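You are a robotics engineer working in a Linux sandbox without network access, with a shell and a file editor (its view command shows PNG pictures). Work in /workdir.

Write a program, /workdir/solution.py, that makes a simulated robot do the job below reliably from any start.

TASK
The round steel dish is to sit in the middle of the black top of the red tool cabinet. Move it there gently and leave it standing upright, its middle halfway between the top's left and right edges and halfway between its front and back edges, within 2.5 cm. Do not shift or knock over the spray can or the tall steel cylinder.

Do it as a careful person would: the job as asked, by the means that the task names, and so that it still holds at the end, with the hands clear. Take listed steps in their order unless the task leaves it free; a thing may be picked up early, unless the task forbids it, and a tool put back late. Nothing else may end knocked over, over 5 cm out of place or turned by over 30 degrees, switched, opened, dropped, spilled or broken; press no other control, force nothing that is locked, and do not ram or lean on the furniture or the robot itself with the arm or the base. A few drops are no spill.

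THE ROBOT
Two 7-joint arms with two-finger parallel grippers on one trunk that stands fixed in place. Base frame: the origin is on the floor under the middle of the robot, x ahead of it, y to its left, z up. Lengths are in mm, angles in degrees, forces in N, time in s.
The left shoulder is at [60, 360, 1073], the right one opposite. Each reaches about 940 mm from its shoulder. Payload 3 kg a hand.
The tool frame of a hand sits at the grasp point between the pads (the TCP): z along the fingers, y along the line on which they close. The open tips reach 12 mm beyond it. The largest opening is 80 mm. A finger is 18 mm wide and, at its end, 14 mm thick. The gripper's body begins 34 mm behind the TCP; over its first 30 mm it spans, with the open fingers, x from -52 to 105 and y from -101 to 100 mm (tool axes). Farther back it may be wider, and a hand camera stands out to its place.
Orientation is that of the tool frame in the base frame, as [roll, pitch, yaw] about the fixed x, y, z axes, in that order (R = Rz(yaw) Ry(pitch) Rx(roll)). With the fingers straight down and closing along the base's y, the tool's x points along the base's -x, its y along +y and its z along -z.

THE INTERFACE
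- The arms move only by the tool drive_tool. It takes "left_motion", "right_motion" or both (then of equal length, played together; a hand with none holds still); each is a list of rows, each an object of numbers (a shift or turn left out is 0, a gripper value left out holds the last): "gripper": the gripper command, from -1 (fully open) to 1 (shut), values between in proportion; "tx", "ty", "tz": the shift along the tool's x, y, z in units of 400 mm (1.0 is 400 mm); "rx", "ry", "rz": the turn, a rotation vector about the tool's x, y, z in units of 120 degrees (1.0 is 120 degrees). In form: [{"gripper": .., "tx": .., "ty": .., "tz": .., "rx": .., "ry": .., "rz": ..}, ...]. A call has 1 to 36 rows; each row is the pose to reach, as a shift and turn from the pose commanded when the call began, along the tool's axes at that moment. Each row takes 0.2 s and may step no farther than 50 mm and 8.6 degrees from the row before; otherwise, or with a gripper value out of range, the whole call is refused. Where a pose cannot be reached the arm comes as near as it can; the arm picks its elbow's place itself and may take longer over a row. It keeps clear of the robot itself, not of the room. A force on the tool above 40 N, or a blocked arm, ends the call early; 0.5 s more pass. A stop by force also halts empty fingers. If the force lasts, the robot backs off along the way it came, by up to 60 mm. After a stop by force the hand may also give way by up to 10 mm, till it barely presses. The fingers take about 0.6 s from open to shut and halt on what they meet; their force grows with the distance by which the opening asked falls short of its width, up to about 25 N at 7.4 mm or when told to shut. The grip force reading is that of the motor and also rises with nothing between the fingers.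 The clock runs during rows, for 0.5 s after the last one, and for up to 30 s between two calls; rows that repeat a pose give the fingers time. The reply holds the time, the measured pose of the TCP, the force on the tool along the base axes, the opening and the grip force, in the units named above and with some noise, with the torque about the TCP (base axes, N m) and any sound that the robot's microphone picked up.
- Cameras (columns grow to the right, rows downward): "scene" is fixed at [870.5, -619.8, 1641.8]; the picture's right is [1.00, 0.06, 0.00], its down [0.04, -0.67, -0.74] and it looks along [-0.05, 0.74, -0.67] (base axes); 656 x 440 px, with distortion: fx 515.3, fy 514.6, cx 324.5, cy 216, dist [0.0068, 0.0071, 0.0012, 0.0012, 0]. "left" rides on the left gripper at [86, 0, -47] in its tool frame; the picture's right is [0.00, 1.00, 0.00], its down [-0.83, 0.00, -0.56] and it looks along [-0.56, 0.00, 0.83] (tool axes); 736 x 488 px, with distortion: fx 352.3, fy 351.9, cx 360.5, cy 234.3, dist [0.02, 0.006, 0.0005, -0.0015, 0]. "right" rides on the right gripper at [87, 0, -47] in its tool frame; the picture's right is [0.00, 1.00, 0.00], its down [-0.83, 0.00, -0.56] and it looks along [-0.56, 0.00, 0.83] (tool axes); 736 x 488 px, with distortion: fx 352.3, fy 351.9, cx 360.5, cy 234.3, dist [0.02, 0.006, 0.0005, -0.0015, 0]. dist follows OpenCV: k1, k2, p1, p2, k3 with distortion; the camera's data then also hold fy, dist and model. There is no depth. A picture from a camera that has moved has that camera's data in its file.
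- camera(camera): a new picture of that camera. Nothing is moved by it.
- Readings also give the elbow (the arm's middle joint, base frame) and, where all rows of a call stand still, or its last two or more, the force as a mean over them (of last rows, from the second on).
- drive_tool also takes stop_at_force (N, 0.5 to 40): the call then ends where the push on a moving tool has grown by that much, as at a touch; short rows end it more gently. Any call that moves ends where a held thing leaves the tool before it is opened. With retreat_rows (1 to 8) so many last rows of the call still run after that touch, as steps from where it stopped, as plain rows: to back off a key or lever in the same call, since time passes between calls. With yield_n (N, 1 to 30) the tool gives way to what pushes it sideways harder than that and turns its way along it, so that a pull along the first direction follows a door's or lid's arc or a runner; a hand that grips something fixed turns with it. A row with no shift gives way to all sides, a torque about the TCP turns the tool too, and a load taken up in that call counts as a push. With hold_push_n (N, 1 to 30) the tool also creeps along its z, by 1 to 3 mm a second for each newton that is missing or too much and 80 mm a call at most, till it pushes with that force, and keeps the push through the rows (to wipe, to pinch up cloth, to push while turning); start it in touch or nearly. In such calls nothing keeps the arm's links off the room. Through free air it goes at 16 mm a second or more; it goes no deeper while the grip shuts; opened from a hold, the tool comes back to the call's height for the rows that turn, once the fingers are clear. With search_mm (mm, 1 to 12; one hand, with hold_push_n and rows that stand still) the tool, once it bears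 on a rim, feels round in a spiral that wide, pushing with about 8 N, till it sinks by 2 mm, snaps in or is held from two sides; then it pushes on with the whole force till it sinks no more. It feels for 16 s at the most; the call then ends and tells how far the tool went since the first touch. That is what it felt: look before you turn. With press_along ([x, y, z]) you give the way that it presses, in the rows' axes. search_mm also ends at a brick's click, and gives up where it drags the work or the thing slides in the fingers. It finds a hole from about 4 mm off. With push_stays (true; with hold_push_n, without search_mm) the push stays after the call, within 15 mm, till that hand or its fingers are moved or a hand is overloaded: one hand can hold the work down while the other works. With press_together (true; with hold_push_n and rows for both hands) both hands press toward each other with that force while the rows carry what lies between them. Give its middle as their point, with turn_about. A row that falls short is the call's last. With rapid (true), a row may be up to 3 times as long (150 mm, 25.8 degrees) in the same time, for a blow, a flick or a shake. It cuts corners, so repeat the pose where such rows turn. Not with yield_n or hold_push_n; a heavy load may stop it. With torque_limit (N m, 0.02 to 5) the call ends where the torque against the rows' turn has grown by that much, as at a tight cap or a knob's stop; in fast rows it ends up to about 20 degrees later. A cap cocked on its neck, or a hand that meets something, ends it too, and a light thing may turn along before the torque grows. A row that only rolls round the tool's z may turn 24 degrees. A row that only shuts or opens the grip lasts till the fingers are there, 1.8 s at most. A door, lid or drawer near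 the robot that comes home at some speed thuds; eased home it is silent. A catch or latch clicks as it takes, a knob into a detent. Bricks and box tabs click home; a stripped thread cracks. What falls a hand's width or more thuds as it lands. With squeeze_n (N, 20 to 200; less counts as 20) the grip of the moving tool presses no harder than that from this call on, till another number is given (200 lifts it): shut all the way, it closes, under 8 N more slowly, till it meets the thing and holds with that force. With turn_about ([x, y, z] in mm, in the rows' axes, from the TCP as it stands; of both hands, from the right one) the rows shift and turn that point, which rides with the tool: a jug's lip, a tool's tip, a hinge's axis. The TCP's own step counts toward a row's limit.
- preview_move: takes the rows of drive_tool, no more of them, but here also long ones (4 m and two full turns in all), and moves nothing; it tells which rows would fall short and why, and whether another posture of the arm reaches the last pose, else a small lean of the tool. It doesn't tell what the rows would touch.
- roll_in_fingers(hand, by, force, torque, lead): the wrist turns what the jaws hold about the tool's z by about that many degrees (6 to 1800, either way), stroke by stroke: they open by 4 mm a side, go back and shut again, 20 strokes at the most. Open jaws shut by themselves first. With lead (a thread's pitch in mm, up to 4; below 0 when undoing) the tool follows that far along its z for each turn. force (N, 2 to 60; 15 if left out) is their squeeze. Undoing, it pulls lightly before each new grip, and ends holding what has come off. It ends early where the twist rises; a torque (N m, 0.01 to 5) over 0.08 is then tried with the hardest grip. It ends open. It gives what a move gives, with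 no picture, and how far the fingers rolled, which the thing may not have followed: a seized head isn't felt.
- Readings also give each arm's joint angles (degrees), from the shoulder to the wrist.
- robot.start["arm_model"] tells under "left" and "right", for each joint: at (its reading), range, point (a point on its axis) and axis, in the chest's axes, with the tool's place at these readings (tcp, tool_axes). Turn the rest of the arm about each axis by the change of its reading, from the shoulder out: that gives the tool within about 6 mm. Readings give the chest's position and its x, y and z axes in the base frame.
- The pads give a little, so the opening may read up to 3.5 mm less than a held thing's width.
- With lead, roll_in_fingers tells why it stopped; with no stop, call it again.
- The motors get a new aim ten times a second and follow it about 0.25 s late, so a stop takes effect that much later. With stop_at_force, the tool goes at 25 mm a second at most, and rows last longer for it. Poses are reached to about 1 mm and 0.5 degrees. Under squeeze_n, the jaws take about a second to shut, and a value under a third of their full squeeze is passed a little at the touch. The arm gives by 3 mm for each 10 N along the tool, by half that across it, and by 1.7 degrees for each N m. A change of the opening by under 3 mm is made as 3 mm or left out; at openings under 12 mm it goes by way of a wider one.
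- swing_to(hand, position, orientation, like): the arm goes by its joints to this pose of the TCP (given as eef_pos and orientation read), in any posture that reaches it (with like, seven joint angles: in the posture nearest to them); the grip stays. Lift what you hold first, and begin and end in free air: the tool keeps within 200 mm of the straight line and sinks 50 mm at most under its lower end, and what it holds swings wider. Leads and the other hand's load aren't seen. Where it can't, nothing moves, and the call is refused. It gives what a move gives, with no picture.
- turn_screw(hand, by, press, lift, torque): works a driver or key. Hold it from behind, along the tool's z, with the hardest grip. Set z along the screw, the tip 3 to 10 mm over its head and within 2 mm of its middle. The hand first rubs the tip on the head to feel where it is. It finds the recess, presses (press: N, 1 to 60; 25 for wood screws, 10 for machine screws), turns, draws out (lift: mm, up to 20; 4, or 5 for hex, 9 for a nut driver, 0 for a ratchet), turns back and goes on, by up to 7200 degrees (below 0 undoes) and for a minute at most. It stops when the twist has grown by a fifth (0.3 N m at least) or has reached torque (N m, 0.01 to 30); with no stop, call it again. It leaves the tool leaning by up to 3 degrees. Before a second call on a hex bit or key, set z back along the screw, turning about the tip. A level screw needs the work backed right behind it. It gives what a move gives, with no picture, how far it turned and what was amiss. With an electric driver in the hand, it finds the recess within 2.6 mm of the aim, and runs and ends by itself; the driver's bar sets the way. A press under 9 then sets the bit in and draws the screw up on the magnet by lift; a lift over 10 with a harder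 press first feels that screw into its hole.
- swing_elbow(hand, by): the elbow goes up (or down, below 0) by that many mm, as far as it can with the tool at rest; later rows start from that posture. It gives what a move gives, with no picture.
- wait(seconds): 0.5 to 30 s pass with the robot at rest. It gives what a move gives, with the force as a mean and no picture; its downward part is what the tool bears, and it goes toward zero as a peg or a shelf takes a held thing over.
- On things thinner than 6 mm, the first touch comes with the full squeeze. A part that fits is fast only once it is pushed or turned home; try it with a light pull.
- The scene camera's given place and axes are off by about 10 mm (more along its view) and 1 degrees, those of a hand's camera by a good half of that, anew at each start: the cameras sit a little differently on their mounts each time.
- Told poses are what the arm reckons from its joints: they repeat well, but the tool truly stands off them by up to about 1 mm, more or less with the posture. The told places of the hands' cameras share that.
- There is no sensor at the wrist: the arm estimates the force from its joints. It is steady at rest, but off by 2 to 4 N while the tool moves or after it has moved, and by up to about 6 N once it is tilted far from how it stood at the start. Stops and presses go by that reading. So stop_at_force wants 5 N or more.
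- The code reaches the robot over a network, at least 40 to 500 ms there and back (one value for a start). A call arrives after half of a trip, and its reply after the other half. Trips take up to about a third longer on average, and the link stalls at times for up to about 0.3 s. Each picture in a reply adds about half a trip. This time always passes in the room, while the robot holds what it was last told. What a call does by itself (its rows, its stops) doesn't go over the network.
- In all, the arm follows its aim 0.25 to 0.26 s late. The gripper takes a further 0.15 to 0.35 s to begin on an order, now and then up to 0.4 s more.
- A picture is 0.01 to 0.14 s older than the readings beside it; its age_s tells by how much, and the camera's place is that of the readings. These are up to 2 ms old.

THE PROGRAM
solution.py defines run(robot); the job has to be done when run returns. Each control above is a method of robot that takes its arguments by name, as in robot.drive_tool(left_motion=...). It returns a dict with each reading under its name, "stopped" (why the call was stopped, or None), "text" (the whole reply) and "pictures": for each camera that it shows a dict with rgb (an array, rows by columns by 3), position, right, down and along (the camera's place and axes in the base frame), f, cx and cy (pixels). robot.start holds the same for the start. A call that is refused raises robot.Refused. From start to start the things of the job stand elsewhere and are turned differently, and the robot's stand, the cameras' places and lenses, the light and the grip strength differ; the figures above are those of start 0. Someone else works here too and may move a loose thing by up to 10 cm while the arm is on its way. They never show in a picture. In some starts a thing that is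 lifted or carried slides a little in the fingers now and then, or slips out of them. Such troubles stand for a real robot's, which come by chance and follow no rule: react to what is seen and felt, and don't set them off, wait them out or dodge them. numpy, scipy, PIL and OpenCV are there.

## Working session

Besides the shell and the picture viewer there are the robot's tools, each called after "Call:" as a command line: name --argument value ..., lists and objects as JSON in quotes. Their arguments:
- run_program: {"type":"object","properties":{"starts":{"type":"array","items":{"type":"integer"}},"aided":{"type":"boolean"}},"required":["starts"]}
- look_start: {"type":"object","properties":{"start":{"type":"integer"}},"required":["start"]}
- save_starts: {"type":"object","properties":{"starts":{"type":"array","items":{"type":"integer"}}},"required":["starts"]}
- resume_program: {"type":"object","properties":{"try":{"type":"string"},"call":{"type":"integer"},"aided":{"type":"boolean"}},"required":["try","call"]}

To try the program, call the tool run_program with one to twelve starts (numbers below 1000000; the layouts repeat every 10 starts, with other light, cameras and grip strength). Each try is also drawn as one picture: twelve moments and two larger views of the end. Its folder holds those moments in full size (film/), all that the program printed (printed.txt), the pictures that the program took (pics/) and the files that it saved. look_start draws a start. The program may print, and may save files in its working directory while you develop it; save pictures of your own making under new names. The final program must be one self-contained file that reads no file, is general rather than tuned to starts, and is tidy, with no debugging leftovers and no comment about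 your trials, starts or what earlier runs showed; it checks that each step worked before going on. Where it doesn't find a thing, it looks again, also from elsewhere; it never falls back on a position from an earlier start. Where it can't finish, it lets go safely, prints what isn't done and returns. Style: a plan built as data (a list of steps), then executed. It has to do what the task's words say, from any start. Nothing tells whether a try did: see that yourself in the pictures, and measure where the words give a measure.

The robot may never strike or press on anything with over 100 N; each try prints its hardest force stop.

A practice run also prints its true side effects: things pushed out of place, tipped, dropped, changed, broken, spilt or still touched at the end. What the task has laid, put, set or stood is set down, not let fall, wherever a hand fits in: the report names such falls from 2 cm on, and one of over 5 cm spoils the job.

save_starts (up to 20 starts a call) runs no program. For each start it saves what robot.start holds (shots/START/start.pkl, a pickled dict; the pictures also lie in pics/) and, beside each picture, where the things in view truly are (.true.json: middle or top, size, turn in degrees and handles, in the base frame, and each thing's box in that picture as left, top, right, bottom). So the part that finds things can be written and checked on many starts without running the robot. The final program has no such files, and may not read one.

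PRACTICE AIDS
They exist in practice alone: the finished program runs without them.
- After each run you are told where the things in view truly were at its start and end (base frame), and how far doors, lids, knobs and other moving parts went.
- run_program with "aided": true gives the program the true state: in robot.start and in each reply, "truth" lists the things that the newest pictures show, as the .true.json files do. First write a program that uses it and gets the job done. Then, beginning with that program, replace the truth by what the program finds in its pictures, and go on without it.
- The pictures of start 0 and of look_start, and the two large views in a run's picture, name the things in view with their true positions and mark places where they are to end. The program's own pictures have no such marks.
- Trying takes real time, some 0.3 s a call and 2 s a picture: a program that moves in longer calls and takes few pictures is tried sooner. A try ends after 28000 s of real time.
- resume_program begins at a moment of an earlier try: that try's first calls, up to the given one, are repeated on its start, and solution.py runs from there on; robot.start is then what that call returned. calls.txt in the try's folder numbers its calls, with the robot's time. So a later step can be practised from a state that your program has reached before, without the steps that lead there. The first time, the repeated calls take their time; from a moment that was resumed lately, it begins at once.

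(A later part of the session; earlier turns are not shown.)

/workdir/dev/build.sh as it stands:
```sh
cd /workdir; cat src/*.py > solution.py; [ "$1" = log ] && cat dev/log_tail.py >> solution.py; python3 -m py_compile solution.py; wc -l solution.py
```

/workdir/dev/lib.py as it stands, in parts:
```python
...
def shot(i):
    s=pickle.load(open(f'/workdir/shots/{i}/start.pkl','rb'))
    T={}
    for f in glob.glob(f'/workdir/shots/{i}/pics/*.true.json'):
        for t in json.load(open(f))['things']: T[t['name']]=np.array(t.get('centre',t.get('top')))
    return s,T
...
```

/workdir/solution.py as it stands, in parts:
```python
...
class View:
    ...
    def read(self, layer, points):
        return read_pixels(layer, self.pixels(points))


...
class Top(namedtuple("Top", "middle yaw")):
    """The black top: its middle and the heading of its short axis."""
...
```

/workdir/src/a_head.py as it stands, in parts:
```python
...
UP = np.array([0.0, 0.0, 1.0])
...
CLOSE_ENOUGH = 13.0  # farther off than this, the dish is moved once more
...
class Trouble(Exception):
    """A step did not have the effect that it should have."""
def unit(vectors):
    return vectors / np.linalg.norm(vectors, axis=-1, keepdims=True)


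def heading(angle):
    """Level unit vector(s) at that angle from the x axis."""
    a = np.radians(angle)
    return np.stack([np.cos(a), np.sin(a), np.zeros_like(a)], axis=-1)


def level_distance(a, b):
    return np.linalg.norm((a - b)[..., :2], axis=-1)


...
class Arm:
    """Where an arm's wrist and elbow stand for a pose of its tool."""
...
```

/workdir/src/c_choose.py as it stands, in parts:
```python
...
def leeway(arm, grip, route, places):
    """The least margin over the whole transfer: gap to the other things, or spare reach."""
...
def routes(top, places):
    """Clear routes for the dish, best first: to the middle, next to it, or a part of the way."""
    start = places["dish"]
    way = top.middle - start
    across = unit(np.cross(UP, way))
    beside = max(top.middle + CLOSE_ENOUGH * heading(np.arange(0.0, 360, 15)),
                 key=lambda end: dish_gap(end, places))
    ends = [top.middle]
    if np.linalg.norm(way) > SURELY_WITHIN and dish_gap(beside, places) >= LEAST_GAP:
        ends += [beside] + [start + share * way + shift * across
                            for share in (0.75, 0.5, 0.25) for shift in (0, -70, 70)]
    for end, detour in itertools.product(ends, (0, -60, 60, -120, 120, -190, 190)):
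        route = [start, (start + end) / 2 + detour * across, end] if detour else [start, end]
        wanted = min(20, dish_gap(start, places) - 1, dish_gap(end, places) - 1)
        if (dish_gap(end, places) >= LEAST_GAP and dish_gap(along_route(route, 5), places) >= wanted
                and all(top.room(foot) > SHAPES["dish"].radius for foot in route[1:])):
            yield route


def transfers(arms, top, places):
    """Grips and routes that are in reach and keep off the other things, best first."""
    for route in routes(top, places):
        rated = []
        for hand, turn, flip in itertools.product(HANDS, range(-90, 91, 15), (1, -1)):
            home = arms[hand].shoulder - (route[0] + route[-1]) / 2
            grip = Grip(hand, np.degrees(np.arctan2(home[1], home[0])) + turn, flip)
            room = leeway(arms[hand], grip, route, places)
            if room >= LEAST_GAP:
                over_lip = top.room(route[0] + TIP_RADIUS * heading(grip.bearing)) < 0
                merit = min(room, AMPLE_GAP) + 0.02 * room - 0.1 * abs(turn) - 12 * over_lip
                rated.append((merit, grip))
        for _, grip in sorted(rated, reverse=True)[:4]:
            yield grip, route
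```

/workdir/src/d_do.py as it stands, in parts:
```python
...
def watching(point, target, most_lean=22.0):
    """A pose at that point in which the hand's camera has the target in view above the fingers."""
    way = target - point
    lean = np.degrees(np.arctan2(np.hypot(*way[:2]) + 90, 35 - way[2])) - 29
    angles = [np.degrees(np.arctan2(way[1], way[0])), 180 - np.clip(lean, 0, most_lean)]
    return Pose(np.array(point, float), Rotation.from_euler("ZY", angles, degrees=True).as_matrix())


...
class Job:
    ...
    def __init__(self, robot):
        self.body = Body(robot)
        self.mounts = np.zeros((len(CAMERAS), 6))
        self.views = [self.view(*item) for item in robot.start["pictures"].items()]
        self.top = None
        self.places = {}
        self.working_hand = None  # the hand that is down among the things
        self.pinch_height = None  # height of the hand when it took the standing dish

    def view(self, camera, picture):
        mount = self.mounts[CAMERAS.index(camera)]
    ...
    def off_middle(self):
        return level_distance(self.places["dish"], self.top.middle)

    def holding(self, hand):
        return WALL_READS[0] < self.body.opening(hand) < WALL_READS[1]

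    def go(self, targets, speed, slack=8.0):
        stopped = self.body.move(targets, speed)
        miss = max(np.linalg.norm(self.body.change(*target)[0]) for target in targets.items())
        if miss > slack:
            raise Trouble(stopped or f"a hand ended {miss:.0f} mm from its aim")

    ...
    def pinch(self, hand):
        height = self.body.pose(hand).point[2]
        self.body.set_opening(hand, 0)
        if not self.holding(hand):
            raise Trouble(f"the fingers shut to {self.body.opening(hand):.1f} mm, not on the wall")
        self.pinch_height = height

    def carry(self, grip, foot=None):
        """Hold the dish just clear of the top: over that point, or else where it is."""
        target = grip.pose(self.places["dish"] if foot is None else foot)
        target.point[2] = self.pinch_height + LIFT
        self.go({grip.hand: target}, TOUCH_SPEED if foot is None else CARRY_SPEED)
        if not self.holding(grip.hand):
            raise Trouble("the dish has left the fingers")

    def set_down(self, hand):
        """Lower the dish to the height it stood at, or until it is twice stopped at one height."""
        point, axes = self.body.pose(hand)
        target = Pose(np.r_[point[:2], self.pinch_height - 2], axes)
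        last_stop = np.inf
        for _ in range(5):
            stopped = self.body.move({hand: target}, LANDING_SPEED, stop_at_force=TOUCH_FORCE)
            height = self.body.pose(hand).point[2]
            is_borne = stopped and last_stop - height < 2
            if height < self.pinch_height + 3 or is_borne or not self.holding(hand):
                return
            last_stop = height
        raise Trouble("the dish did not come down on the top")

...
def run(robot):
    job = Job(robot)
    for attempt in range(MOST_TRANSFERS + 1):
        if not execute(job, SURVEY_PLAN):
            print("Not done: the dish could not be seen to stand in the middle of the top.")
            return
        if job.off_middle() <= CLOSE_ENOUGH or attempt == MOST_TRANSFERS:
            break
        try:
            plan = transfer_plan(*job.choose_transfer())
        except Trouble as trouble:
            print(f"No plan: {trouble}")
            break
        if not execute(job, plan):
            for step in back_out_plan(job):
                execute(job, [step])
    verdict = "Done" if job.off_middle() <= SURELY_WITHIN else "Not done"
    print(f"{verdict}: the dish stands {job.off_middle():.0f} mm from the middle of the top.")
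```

View /workdir/runs/008_start6695/film.png

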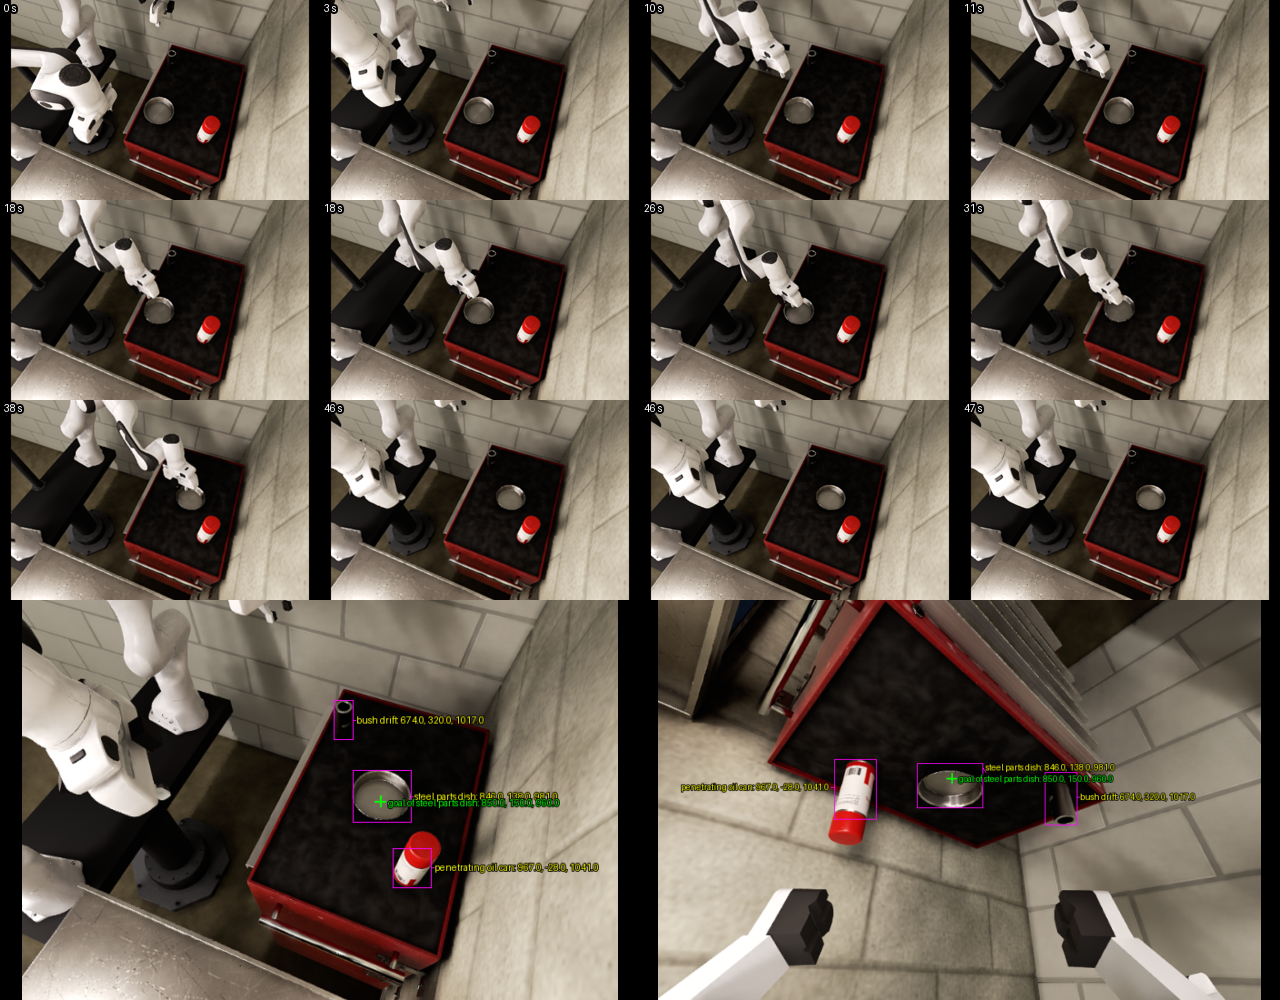

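```bash
cd /workdir && python3 - <<'EOF'
def sub(p,*pairs):
    s=open(p).read()
    for a,b in pairs:
        assert s.count(a)==1,(p,a)
        s=s.replace(a,b)
    open(p,'w').write(s)
sub('src/a_head.py',
('''def level_distance(a, b):''','''def angle_of(vector):
    return np.degrees(np.arctan2(vector[1], vector[0]))


def level_distance(a, b):'''))
sub('src/c_choose.py',
('across = unit(np.cross(UP, way))','across = heading(angle_of(way) + 90)'),
('np.degrees(np.arctan2(home[1], home[0])) + turn','angle_of(home) + turn'))
sub('src/d_do.py',
('[np.degrees(np.arctan2(way[1], way[0])), 180','[angle_of(way), 180'),
('''        self.pinch_height = None  # height of the hand when it took the standing dish
''','''        self.pinch_height = None  # height of the hand when it took the standing dish
        self.was_set_down = True  # False for a dish that is held, or stands where it slipped
'''),
('''    def holding(self, hand):''','''    def is_finished(self):
        return self.was_set_down and self.off_middle() <= CLOSE_ENOUGH

    def holding(self, hand):'''),
('''        self.pinch_height = height
''','''        self.pinch_height, self.was_set_down = height, False
'''),
('''            is_borne = stopped and last_stop - height < 2
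            if height < self.pinch_height + 3 or is_borne or not self.holding(hand):
                return
''','''            self.expect_held(hand)
            if height < self.pinch_height + 3 or (stopped and last_stop - height < 2):
                self.was_set_down = True
                return
'''),
('''        if not self.holding(grip.hand):
            raise Trouble("the dish has left the fingers")
''','''        self.expect_held(grip.hand)
'''),
('''    def go(self, targets''','''    def expect_held(self, hand):
        if not self.holding(hand):
            raise Trouble("the dish has left the fingers")

    def go(self, targets'''),
('if job.off_middle() <= CLOSE_ENOUGH or attempt','if job.is_finished() or attempt'))
EOF
bash dev/build.sh; awk 'length>100{print FILENAME": "FNR": "length}' solution.py
python3 -W error - <<'EOF'
from dev.lib import *
for i in range(10):
    s,T=shot(i);arms={h:S.Arm(s,h) for h in S.HANDS}
    top=S.Top(T['tool cabinet top'],0.);P={k:np.r_[T[n][:2],960] for k,n in NAMES.items()};P['dish']=top.middle.copy()
    g,r=next(S.transfers(arms,top,P));print(i,g.hand,round(g.bearing),len(r),round(S.leeway(arms[g.hand],g,r,P)),end=' | ')
EOF
echo; sed -n '/^# -* the steps/,$p' solution.py; md5sum solution.py
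```

```text
748 solution.py
0 left 162 2 96 | 1 right -145 2 60 | 2 left 164 2 109 | 3 left 168 2 181 | 4 right -148 2 114 | 5 left 165 2 59 | 6 left 164 2 79 | 7 left 169 2 101 | 8 left 169 2 68 | 9 left 164 2 91 | 
# ---------------------------------------------------------------- the steps

AHEAD = np.array([800.0, 0.0, 900.0])  # where to look as long as the top is unknown
LOOKOUTS = [{"left": (540, 250, 1370), "right": (520, -170, 1360)},
            {"left": (580, 100, 1340), "right": (450, -320, 1330)},
            {"left": (480, 380, 1330), "right": (560, -40, 1340)}]
PARKED = {"left": (400, 360, 1330), "right": (400, -360, 1330)}
TOUCH_FORCE = 6.0
WALL_READS = (0.8, 12.0)  # opening of fingers that hold the dish's wall
MOST_TRANSFERS = 8


class Job:
    """What is known of the scene, and the steps that plans are made of."""

    def __init__(self, robot):
        self.body = Body(robot)
        self.mounts = np.zeros((len(CAMERAS), 6))
        self.views = [self.view(*item) for item in robot.start["pictures"].items()]
        self.top = None
        self.places = {}
        self.working_hand = None  # the hand that is down among the things
        self.pinch_height = None  # height of the hand when it took the standing dish
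        self.was_set_down = True  # False for a dish that is held, or stands where it slipped

    def view(self, camera, picture):
        mount = self.mounts[CAMERAS.index(camera)]
        return View(camera, picture, mount, self.body.spheres_before(camera))

    def take_views(self, cameras):
        return [self.view(camera, self.body.robot.camera(camera=camera)["pictures"][camera])
                for camera in cameras]

    def refit_top(self, views):
        """Fit the top anew, to the first views, some recent ones and these."""
        self.views = self.views[:6] + self.views[6:][-9:] + views
        top = fit_top(self.views, self.top or guess_top(self.views), self.mounts)
        if top is None:
            self.mounts[:] = 0
        self.top = top

    def locate(self, things, views):
        """Note where the things stand; tells how far each one that was seen has moved."""
        moved = {}
        for thing in things:
            place = find_thing(thing, views, self.top)
            if place is not None:
                moved[thing] = level_distance(place, self.places.get(thing, place))
                self.places[thing] = place
        return moved

    def off_middle(self):
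        return level_distance(self.places["dish"], self.top.middle)

    def is_finished(self):
        return self.was_set_down and self.off_middle() <= CLOSE_ENOUGH

    def holding(self, hand):
        return WALL_READS[0] < self.body.opening(hand) < WALL_READS[1]

    def expect_held(self, hand):
        if not self.holding(hand):
            raise Trouble("the dish has left the fingers")

    def go(self, targets, speed, slack=8.0):
        stopped = self.body.move(targets, speed)
        miss = max(np.linalg.norm(self.body.change(*target)[0]) for target in targets.items())
        if miss > slack:
            raise Trouble(stopped or f"a hand ended {miss:.0f} mm from its aim")

    def survey(self):
        """Stand back and find the top and all things on it, from more places if need be."""
        views = []
        for lookout in LOOKOUTS:
            target = self.top.middle if self.top else AHEAD
            self.go({hand: watching(lookout[hand], target) for hand in HANDS}, TRAVEL_SPEED, 60)
            fresh = self.take_views(CAMERAS)
            views = [view for view in views if view.camera != "scene"] + fresh
            self.refit_top(fresh)
            missing = SHAPES.keys() - self.locate(SHAPES, views) if self.top else {"cabinet's top"}
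            if not missing:
                return
        raise Trouble("not seen: " + ", ".join(sorted(missing)))

    def choose_transfer(self):
        for grip, route in transfers(self.body.arms, self.top, self.places):
            first, last = grip.pose(route[0], HOVER), grip.pose(route[-1], HOVER)
            if self.body.can_reach(grip.hand, [first, *map(grip.pose, route), last]):
                return grip, route
        raise Trouble("no grip on the dish is in reach and clear of the other things")

    def open_fingers(self, hand):
        self.body.set_opening(hand, OPENING)
        if abs(self.body.opening(hand) - OPENING) > 6:
            raise Trouble("the fingers did not open")
        self.pinch_height = None

    def hover(self, grip):
        targets = {hand: watching(PARKED[hand], self.top.middle) for hand in HANDS}
        targets[grip.hand] = grip.pose(self.places["dish"], HOVER)
        self.go(targets, TRAVEL_SPEED, 15)

    def look_again(self):
        """Make sure that everything still stands where the plan has it."""
        views = self.take_views(CAMERAS)
        self.refit_top(views)
        moved = self.locate(SHAPES, views) if self.top else {}
        if "dish" not in moved:
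            raise Trouble("the dish is not in sight")
        self.expect_unmoved(moved)

    def look_at_route(self, hand):
        """Make sure, with the cameras that are free, that nothing has come into the way."""
        views = self.take_views([camera for camera in CAMERAS if camera != hand])
        self.expect_unmoved(self.locate(OBSTACLES, views))

    @staticmethod
    def expect_unmoved(moved):
        for thing, distance in moved.items():
            if distance > 15:
                raise Trouble(f"the {thing} stands {distance:.0f} mm from where it was")

    def come_near(self, grip):
        self.working_hand = grip.hand
        self.go({grip.hand: grip.pose(self.places["dish"], NEAR)}, NEAR_SPEED)

    def straddle_wall(self, grip):
        """Lower the fingers on both sides of the wall; ease off if a tip touches the bottom."""
        target = grip.pose(self.places["dish"])
        stopped = self.body.move({grip.hand: target}, TOUCH_SPEED, stop_at_force=TOUCH_FORCE + 1)
        short = np.linalg.norm(self.body.change(grip.hand, target)[0])
        if short > 9:
            raise Trouble(f"the fingers stopped {short:.0f} mm early")
        if stopped:
            self.go({grip.hand: grip.pose(self.places["dish"], short + 3)}, TOUCH_SPEED)

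    def pinch(self, hand):
        height = self.body.pose(hand).point[2]
        self.body.set_opening(hand, 0)
        if not self.holding(hand):
            raise Trouble(f"the fingers shut to {self.body.opening(hand):.1f} mm, not on the wall")
        self.pinch_height, self.was_set_down = height, False

    def carry(self, grip, foot=None):
        """Hold the dish just clear of the top: over that point, or else where it is."""
        target = grip.pose(self.places["dish"] if foot is None else foot)
        target.point[2] = self.pinch_height + LIFT
        self.go({grip.hand: target}, TOUCH_SPEED if foot is None else CARRY_SPEED)
        self.expect_held(grip.hand)

    def set_down(self, hand):
        """Lower the dish to the height it stood at, or until it is twice stopped at one height."""
        point, axes = self.body.pose(hand)
        target = Pose(np.r_[point[:2], self.pinch_height - 2], axes)
        last_stop = np.inf
        for _ in range(5):
            stopped = self.body.move({hand: target}, LANDING_SPEED, stop_at_force=TOUCH_FORCE)
            height = self.body.pose(hand).point[2]
            self.expect_held(hand)
            if height < self.pinch_height + 3 or (stopped and last_stop - height < 2):
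                self.was_set_down = True
                return
            last_stop = height
        raise Trouble("the dish did not come down on the top")

    def withdraw(self, hand):
        """Draw the hand back along its fingers, to above everything on the top."""
        point, axes = self.body.pose(hand)
        target = Pose(point - HOVER * axes[:, 2], axes)
        self.go({hand: target}, NEAR_SPEED, 25)
        self.working_hand = None


# ---------------------------------------------------------------- the plans

Step = namedtuple("Step", "name action arguments")

SURVEY_PLAN = [Step("stand back and look", Job.survey, ())]


def transfer_plan(grip, route):
    hand = grip.hand
    return [
        Step("go above the dish", Job.hover, (grip,)),
        Step("check the scene from above", Job.look_again, ()),
        Step("ready the fingers", Job.open_fingers, (hand,)),
        Step("come near the rim", Job.come_near, (grip,)),
        Step("check the scene from near", Job.look_again, ()),
        Step("straddle the wall", Job.straddle_wall, (grip,)),
        Step("check the route", Job.look_at_route, (hand,)),
        Step("pinch the wall", Job.pinch, (hand,)),
        Step("lift the dish", Job.carry, (grip,)),
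        *[Step("carry the dish", Job.carry, (grip, foot)) for foot in route[1:]],
        Step("set the dish down", Job.set_down, (hand,)),
        Step("let go", Job.open_fingers, (hand,)),
        Step("withdraw", Job.withdraw, (hand,)),
    ]


def back_out_plan(job):
    """Steps that leave the dish standing and the hand clear, from wherever a plan broke off."""
    hand = job.working_hand
    if hand is None:
        return []
    plan = [Step("let go", Job.open_fingers, (hand,)), Step("withdraw", Job.withdraw, (hand,))]
    if job.pinch_height is not None and job.holding(hand):
        plan.insert(0, Step("set the dish down", Job.set_down, (hand,)))
    return plan


def execute(job, plan):
    """Take the steps in order, up to the first that fails; tells whether all of them worked."""
    for step in plan:
        try:
            step.action(job, *step.arguments)
        except (Trouble, job.body.robot.Refused) as trouble:
            print(f"Could not {step.name}: {trouble}")
            return False
    return True


def run(robot):
    job = Job(robot)
    for attempt in range(MOST_TRANSFERS + 1):
        if not execute(job, SURVEY_PLAN):
            print("Not done: the dish could not be seen to stand in the middle of the top.")
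            return
        if job.is_finished() or attempt == MOST_TRANSFERS:
            break
        try:
            plan = transfer_plan(*job.choose_transfer())
        except Trouble as trouble:
            print(f"No plan: {trouble}")
            break
        if not execute(job, plan):
            for step in back_out_plan(job):
                execute(job, [step])
    verdict = "Done" if job.off_middle() <= SURELY_WITHIN else "Not done"
    print(f"{verdict}: the dish stands {job.off_middle():.0f} mm from the middle of the top.")
e8994397ebe9f1ce0961cd76acbf26cb  solution.pyException ignored in: <_io.FileIO name='/workdir/src/a_head.py' mode='rb' closefd=True>
Traceback (most recent call last):
  File "/workdir/dev/lib.py", line 4, in <genexpr>
    src=''.join(open(f).read() for f in sorted(glob.glob('/workdir/src/*.py')))
ResourceWarning: unclosed file <_io.TextIOWrapper name='/workdir/src/a_head.py' mode='r' encoding='UTF-8'>
Exception ignored in: <_io.FileIO name='/workdir/src/b_see.py' mode='rb' closefd=True>
Traceback (most recent call last):
  File "/workdir/dev/lib.py", line 4, in <genexpr>
    src=''.join(open(f).read() for f in sorted(glob.glob('/workdir/src/*.py')))
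ResourceWarning: unclosed file <_io.TextIOWrapper name='/workdir/src/b_see.py' mode='r' encoding='UTF-8'>
Exception ignored in: <_io.FileIO name='/workdir/src/c_choose.py' mode='rb' closefd=True>
Traceback (most recent call last):
  File "/workdir/dev/lib.py", line 4, in <genexpr>
    src=''.join(open(f).read() for f in sorted(glob.glob('/workdir/src/*.py')))
ResourceWarning: unclosed file <_io.TextIOWrapper name='/workdir/src/c_choose.py' mode='r' encoding='UTF-8'>
Exception ignored in: <_io.FileIO name='/workdir/src/d_do.py' mode='rb' closefd=True>
Traceback (most recent call last):
  File "/workdir/dev/lib.py", line 4, in <genexpr>
    src=''.join(open(f).read() for f in sorted(glob.glob('/workdir/src/*.py')))
ResourceWarning: unclosed file <_io.TextIOWrapper name='/workdir/src/d_do.py' mode='r' encoding='UTF-8'>
Exception ignored in: <_io.FileIO name='/workdir/shots/0/start.pkl' mode='rb' closefd=True>
Traceback (most recent call last):
  File "/workdir/dev/lib.py", line 22, in shot
    s=pickle.load(open(f'/workdir/shots/{i}/start.pkl','rb'))
ResourceWarning: unclosed file <_io.BufferedReader name='/workdir/shots/0/start.pkl'>
Exception ignored in: <_io.FileIO name='/workdir/shots/0/pics/000_scene.true.json' mode='rb' closefd=True>
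Traceback (most recent call last):
  File "/workdir/dev/lib.py", line 25, in shot
    for t in json.load(open(f))['things']: T[t['name']]=np.array(t.get('centre',t.get('top')))
ResourceWarning: unclosed file <_io.TextIOWrapper name='/workdir/shots/0/pics/000_scene.true.json' mode='r' encoding='UTF-8'>
Exception ignored in: <_io.FileIO name='/workdir/shots/0/pics/000_right.true.json' mode='rb' closefd=True>
Traceback (most recent call last):
  File "/workdir/dev/lib.py", line 25, in shot
    for t in json.load(open(f))['things']: T[t['name']]=np.array(t.get('centre',t.get('top')))
ResourceWarning: unclosed file <_io.TextIOWrapper name='/workdir/shots/0/pics/000_right.true.json' mode='r' encoding='UTF-8'>
Exception ignored in: <_io.FileIO name='/workdir/shots/0/pics/000_left.true.json' mode='rb' closefd=True>
Traceback (most recent call last):
  File "/workdir/dev/lib.py", line 25, in shot
    for t in json.load(open(f))['things']: T[t['name']]=np.array(t.get('centre',t.get('top')))
ResourceWarning: unclosed file <_io.TextIOWrapper name='/workdir/shots/0/pics/000_left.true.json' mode='r' encoding='UTF-8'>
Exception ignored in: <_io.FileIO name='/workdir/shots/1/start.pkl' mode='rb' closefd=True>
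Traceback (most recent call last):
  File "/workdir/dev/lib.py", line 22, in shot
    s=pickle.load(open(f'/workdir/shots/{i}/start.pkl','rb'))
ResourceWarning: unclosed file <_io.BufferedReader name='/workdir/shots/1/start.pkl'>
Exception ignored in: <_io.FileIO name='/workdir/shots/1/pics/000_scene.true.json' mode='rb' closefd=True>
Traceback (most recent call last):
  File "/workdir/dev/lib.py", line 25, in shot
    for t in json.load(open(f))['things']: T[t['name']]=np.array(t.get('centre',t.get('top')))
ResourceWarning: unclosed file <_io.TextIOWrapper name='/workdir/shots/1/pics/000_scene.true.json' mode='r' encoding='UTF-8'>
Exception ignored in: <_io.FileIO name='/workdir/shots/1/pics/000_right.true.json' mode='rb' closefd=True>
Traceback (most recent call last):
  File "/workdir/dev/lib.py", line 25, in shot
    for t in json.load(open(f))['things']: T[t['name']]=np.array(t.get('centre',t.get('top')))
ResourceWarning: unclosed file <_io.TextIOWrapper name='/workdir/shots/1/pics/000_right.true.json' mode='r' encoding='UTF-8'>
Exception ignored in: <_io.FileIO name='/workdir/shots/1/pics/000_left.true.json' mode='rb' closefd=True>
Traceback (most recent call last):
  File "/workdir/dev/lib.py", line 25, in shot
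    for t in json.load(open(f))['things']: T[t['name']]=np.array(t.get('centre',t.get('top')))
ResourceWarning: unclosed file <_io.TextIOWrapper name='/workdir/shots/1/pics/000_left.true.json' mode='r' encoding='UTF-8'>
Exception ignored in: <_io.FileIO name='/workdir/shots/2/start.pkl' mode='rb' closefd=True>
Traceback (most recent call last):
  File "/workdir/dev/lib.py", line 22, in shot
    s=pickle.load(open(f'/workdir/shots/{i}/start.pkl','rb'))
ResourceWarning: unclosed file <_io.BufferedReader name='/workdir/shots/2/start.pkl'>
Exception ignored in: <_io.FileIO name='/workdir/shots/2/pics/000_scene.true.json' mode='rb' closefd=True>
Traceback (most recent call last):
  File "/workdir/dev/lib.py", line 25, in shot
    for t in json.load(open(f))['things']: T[t['name']]=np.array(t.get('centre',t.get('top')))
ResourceWarning: unclosed file <_io.TextIOWrapper name='/workdir/shots/2/pics/000_scene.true.json' mode='r' encoding='UTF-8'>
Exception ignored in: <_io.FileIO name='/workdir/shots/2/pics/000_right.true.json' mode='rb' closefd=True>
Traceback (most recent call last):
  File "/workdir/dev/lib.py", line 25, in shot
    for t in json.load(open(f))['things']: T[t['name']]=np.array(t.get('centre',t.get('top')))
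ResourceWarning: unclosed file <_io.TextIOWrapper name='/workdir/shots/2/pics/000_right.true.json' mode='r' encoding='UTF-8'>
Exception ignored in: <_io.FileIO name='/workdir/shots/2/pics/000_left.true.json' mode='rb' closefd=True>
Traceback (most recent call last):
  File "/workdir/dev/lib.py", line 25, in shot
    for t in json.load(open(f))['things']: T[t['name']]=np.array(t.get('centre',t.get('top')))
ResourceWarning: unclosed file <_io.TextIOWrapper name='/workdir/shots/2/pics/000_left.true.json' mode='r' encoding='UTF-8'>
Exception ignored in: <_io.FileIO name='/workdir/shots/3/start.pkl' mode='rb' closefd=True>
Traceback (most recent call last):
  File "/workdir/dev/lib.py", line 22, in shot
    s=pickle.load(open(f'/workdir/shots/{i}/start.pkl','rb'))
ResourceWarning: unclosed file <_io.BufferedReader name='/workdir/shots/3/start.pkl'>
Exception ignored in: <_io.FileIO name='/workdir/shots/3/pics/000_scene.true.json' mode='rb' closefd=True>
Traceback (most recent call last):
  File "/workdir/dev/lib.py", line 25, in shot
    for t in json.load(open(f))['things']: T[t['name']]=np.array(t.get('centre',t.get('top')))
ResourceWarning: unclosed file <_io.TextIOWrapper name='/workdir/shots/3/pics/000_scene.true.json' mode='r' encoding='UTF-8'>
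Exception ignored in: <_io.FileIO name='/workdir/shots/3/pics/000_right.true.json' mode='rb' closefd=True>
Traceback (most recent call last):
  File "/workdir/dev/lib.py", line 25, in shot
    for t in json.load(open(f))['things']: T[t['name']]=np.array(t.get('centre',t.get('top')))
ResourceWarning: unclosed file <_io.TextIOWrapper name='/workdir/shots/3/pics/000_right.true.json' mode='r' encoding='UTF-8'>
Exception ignored in: <_io.FileIO name='/workdir/shots/3/pics/000_left.true.json' mode='rb' closefd=True>
Traceback (most recent call last):
  File "/workdir/dev/lib.py", line 25, in shot
    for t in json.load(open(f))['things']: T[t['name']]=np.array(t.get('centre',t.get('top')))
ResourceWarning: unclosed file <_io.TextIOWrapper name='/workdir/shots/3/pics/000_left.true.json' mode='r' encoding='UTF-8'>
Exception ignored in: <_io.FileIO name='/workdir/shots/4/start.pkl' mode='rb' closefd=True>
Traceback (most recent call last):
  File "/workdir/dev/lib.py", line 22, in shot
    s=pickle.load(open(f'/workdir/shots/{i}/start.pkl','rb'))
ResourceWarning: unclosed file <_io.BufferedReader name='/workdir/shots/4/start.pkl'>
Exception ignored in: <_io.FileIO name='/workdir/shots/4/pics/000_scene.true.json' mode='rb' closefd=True>
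Traceback (most recent call last):
  File "/workdir/dev/lib.py", line 25, in shot
    for t in json.load(open(f))['things']: T[t['name']]=np.array(t.get('centre',t.get('top')))
ResourceWarning: unclosed file <_io.TextIOWrapper name='/workdir/shots/4/pics/000_scene.true.json' mode='r' encoding='UTF-8'>
Exception ignored in: <_io.FileIO name='/workdir/shots/4/pics/000_right.true.json' mode='rb' closefd=True>
Traceback (most recent call last):
  File "/workdir/dev/lib.py", line 25, in shot
    for t in json.load(open(f))['things']: T[t['name']]=np.array(t.get('centre',t.get('top')))
ResourceWarning: unclosed file <_io.TextIOWrapper name='/workdir/shots/4/pics/000_right.true.json' mode='r' encoding='UTF-8'>
Exception ignored in: <_io.FileIO name='/workdir/shots/4/pics/000_left.true.json' mode='rb' closefd=True>
Traceback (most recent call last):
  File "/workdir/dev/lib.py", line 25, in shot
    for t in json.load(open(f))['things']: T[t['name']]=np.array(t.get('centre',t.get('top')))
ResourceWarning: unclosed file <_io.TextIOWrapper name='/workdir/shots/4/pics/000_left.true.json' mode='r' encoding='UTF-8'>
Exception ignored in: <_io.FileIO name='/workdir/shots/5/start.pkl' mode='rb' closefd=True>
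Traceback (most recent call last):
  File "/workdir/dev/lib.py", line 22, in shot
    s=pickle.load(open(f'/workdir/shots/{i}/start.pkl','rb'))
ResourceWarning: unclosed file <_io.BufferedReader name='/workdir/shots/5/start.pkl'>
Exception ignored in: <_io.FileIO name='/workdir/shots/5/pics/000_scene.true.json' mode='rb' closefd=True>
Traceback (most recent call last):
  File "/workdir/dev/lib.py", line 25, in shot
    for t in json.load(open(f))['things']: T[t['name']]=np.array(t.get('centre',t.get('top')))
ResourceWarning: unclosed file <_io.TextIOWrapper name='/workdir/shots/5/pics/000_scene.true.json' mode='r' encoding='UTF-8'>
Exception ignored in: <_io.FileIO name='/workdir/shots/5/pics/000_right.true.json' mode='rb' closefd=True>
Traceback (most recent call last):
  File "/workdir/dev/lib.py", line 25, in shot
    for t in json.load(open(f))['things']: T[t['name']]=np.array(t.get('centre',t.get('top')))
ResourceWarning: unclosed file <_io.TextIOWrapper name='/workdir/shots/5/pics/000_right.true.json' mode='r' encoding='UTF-8'>
Exception ignored in: <_io.FileIO name='/workdir/shots/5/pics/000_left.true.json' mode='rb' closefd=True>
Traceback (most recent call last):
  File "/workdir/dev/lib.py", line 25, in shot
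    for t in json.load(open(f))['things']: T[t['name']]=np.array(t.get('centre',t.get('top')))
ResourceWarning: unclosed file <_io.TextIOWrapper name='/workdir/shots/5/pics/000_left.true.json' mode='r' encoding='UTF-8'>
Exception ignored in: <_io.FileIO name='/workdir/shots/6/start.pkl' mode='rb' closefd=True>
Traceback (most recent call last):
  File "/workdir/dev/lib.py", line 22, in shot
    s=pickle.load(open(f'/workdir/shots/{i}/start.pkl','rb'))
ResourceWarning: unclosed file <_io.BufferedReader name='/workdir/shots/6/start.pkl'>
Exception ignored in: <_io.FileIO name='/workdir/shots/6/pics/000_scene.true.json' mode='rb' closefd=True>
Traceback (most recent call last):
  File "/workdir/dev/lib.py", line 25, in shot
    for t in json.load(open(f))['things']: T[t['name']]=np.array(t.get('centre',t.get('top')))
ResourceWarning: unclosed file <_io.TextIOWrapper name='/workdir/shots/6/pics/000_scene.true.json' mode='r' encoding='UTF-8'>
Exception ignored in: <_io.FileIO name='/workdir/shots/6/pics/000_right.true.json' mode='rb' closefd=True>
Traceback (most recent call last):
  File "/workdir/dev/lib.py", line 25, in shot
    for t in json.load(open(f))['things']: T[t['name']]=np.array(t.get('centre',t.get('top')))
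ResourceWarning: unclosed file <_io.TextIOWrapper name='/workdir/shots/6/pics/000_right.true.json' mode='r' encoding='UTF-8'>
Exception ignored in: <_io.FileIO name='/workdir/shots/6/pics/000_left.true.json' mode='rb' closefd=True>
Traceback (most recent call last):
  File "/workdir/dev/lib.py", line 25, in shot
    for t in json.load(open(f))['things']: T[t['name']]=np.array(t.get('centre',t.get('top')))
ResourceWarning: unclosed file <_io.TextIOWrapper name='/workdir/shots/6/pics/000_left.true.json' mode='r' encoding='UTF-8'>
Exception ignored in: <_io.FileIO name='/workdir/shots/7/start.pkl' mode='rb' closefd=True>
Traceback (most recent call last):
  File "/workdir/dev/lib.py", line 22, in shot
    s=pickle.load(open(f'/workdir/shots/{i}/start.pkl','rb'))
ResourceWarning: unclosed file <_io.BufferedReader name='/workdir/shots/7/start.pkl'>
Exception ignored in: <_io.FileIO name='/workdir/shots/7/pics/000_scene.true.json' mode='rb' closefd=True>
Traceback (most recent call last):
  File "/workdir/dev/lib.py", line 25, in shot
    for t in json.load(open(f))['things']: T[t['name']]=np.array(t.get('centre',t.get('top')))
ResourceWarning: unclosed file <_io.TextIOWrapper name='/workdir/shots/7/pics/000_scene.true.json' mode='r' encoding='UTF-8'>
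Exception ignored in: <_io.FileIO name='/workdir/shots/7/pics/000_right.true.json' mode='rb' closefd=True>
Traceback (most recent call last):
  File "/workdir/dev/lib.py", line 25, in shot
    for t in json.load(open(f))['things']: T[t['name']]=np.array(t.get('centre',t.get('top')))
ResourceWarning: unclosed file <_io.TextIOWrapper name='/workdir/shots/7/pics/000_right.true.json' mode='r' encoding='UTF-8'>
Exception ignored in: <_io.FileIO name='/workdir/shots/7/pics/000_left.true.json' mode='rb' closefd=True>
Traceback (most recent call last):
  File "/workdir/dev/lib.py", line 25, in shot
    for t in json.load(open(f))['things']: T[t['name']]=np.array(t.get('centre',t.get('top')))
ResourceWarning: unclosed file <_io.TextIOWrapper name='/workdir/shots/7/pics/000_left.true.json' mode='r' encoding='UTF-8'>
Exception ignored in: <_io.FileIO name='/workdir/shots/8/start.pkl' mode='rb' closefd=True>
Traceback (most recent call last):
  File "/workdir/dev/lib.py", line 22, in shot
    s=pickle.load(open(f'/workdir/shots/{i}/start.pkl','rb'))
ResourceWarning: unclosed file <_io.BufferedReader name='/workdir/shots/8/start.pkl'>
Exception ignored in: <_io.FileIO name='/workdir/shots/8/pics/000_scene.true.json' mode='rb' closefd=True>
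Traceback (most recent call last):
  File "/workdir/dev/lib.py", line 25, in shot
    for t in json.load(open(f))['things']: T[t['name']]=np.array(t.get('centre',t.get('top')))
ResourceWarning: unclosed file <_io.TextIOWrapper name='/workdir/shots/8/pics/000_scene.true.json' mode='r' encoding='UTF-8'>
Exception ignored in: <_io.FileIO name='/workdir/shots/8/pics/000_right.true.json' mode='rb' closefd=True>
Traceback (most recent call last):
  File "/workdir/dev/lib.py", line 25, in shot
    for t in json.load(open(f))['things']: T[t['name']]=np.array(t.get('centre',t.get('top')))
ResourceWarning: unclosed file <_io.TextIOWrapper name='/workdir/shots/8/pics/000_right.true.json' mode='r' encoding='UTF-8'>
Exception ignored in: <_io.FileIO name='/workdir/shots/8/pics/000_left.true.json' mode='rb' closefd=True>
Traceback (most recent call last):
  File "/workdir/dev/lib.py", line 25, in shot
    for t in json.load(open(f))['things']: T[t['name']]=np.array(t.get('centre',t.get('top')))
ResourceWarning: unclosed file <_io.TextIOWrapper name='/workdir/shots/8/pics/000_left.true.json' mode='r' encoding='UTF-8'>
Exception ignored in: <_io.FileIO name='/workdir/shots/9/start.pkl' mode='rb' closefd=True>
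Traceback (most recent call last):
  File "/workdir/dev/lib.py", line 22, in shot
    s=pickle.load(open(f'/workdir/shots/{i}/start.pkl','rb'))
ResourceWarning: unclosed file <_io.BufferedReader name='/workdir/shots/9/start.pkl'>
Exception ignored in: <_io.FileIO name='/workdir/shots/9/pics/000_scene.true.json' mode='rb' closefd=True>
Traceback (most recent call last):
  File "/workdir/dev/lib.py", line 25, in shot
    for t in json.load(open(f))['things']: T[t['name']]=np.array(t.get('centre',t.get('top')))
ResourceWarning: unclosed file <_io.TextIOWrapper name='/workdir/shots/9/pics/000_scene.true.json' mode='r' encoding='UTF-8'>
Exception ignored in: <_io.FileIO name='/workdir/shots/9/pics/000_right.true.json' mode='rb' closefd=True>
Traceback (most recent call last):
  File "/workdir/dev/lib.py", line 25, in shot
    for t in json.load(open(f))['things']: T[t['name']]=np.array(t.get('centre',t.get('top')))
ResourceWarning: unclosed file <_io.TextIOWrapper name='/workdir/shots/9/pics/000_right.true.json' mode='r' encoding='UTF-8'>
Exception ignored in: <_io.FileIO name='/workdir/shots/9/pics/000_left.true.json' mode='rb' closefd=True>
Traceback (most recent call last):
  File "/workdir/dev/lib.py", line 25, in shot
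    for t in json.load(open(f))['things']: T[t['name']]=np.array(t.get('centre',t.get('top')))
ResourceWarning: unclosed file <_io.TextIOWrapper name='/workdir/shots/9/pics/000_left.true.json' mode='r' encoding='UTF-8'>
```

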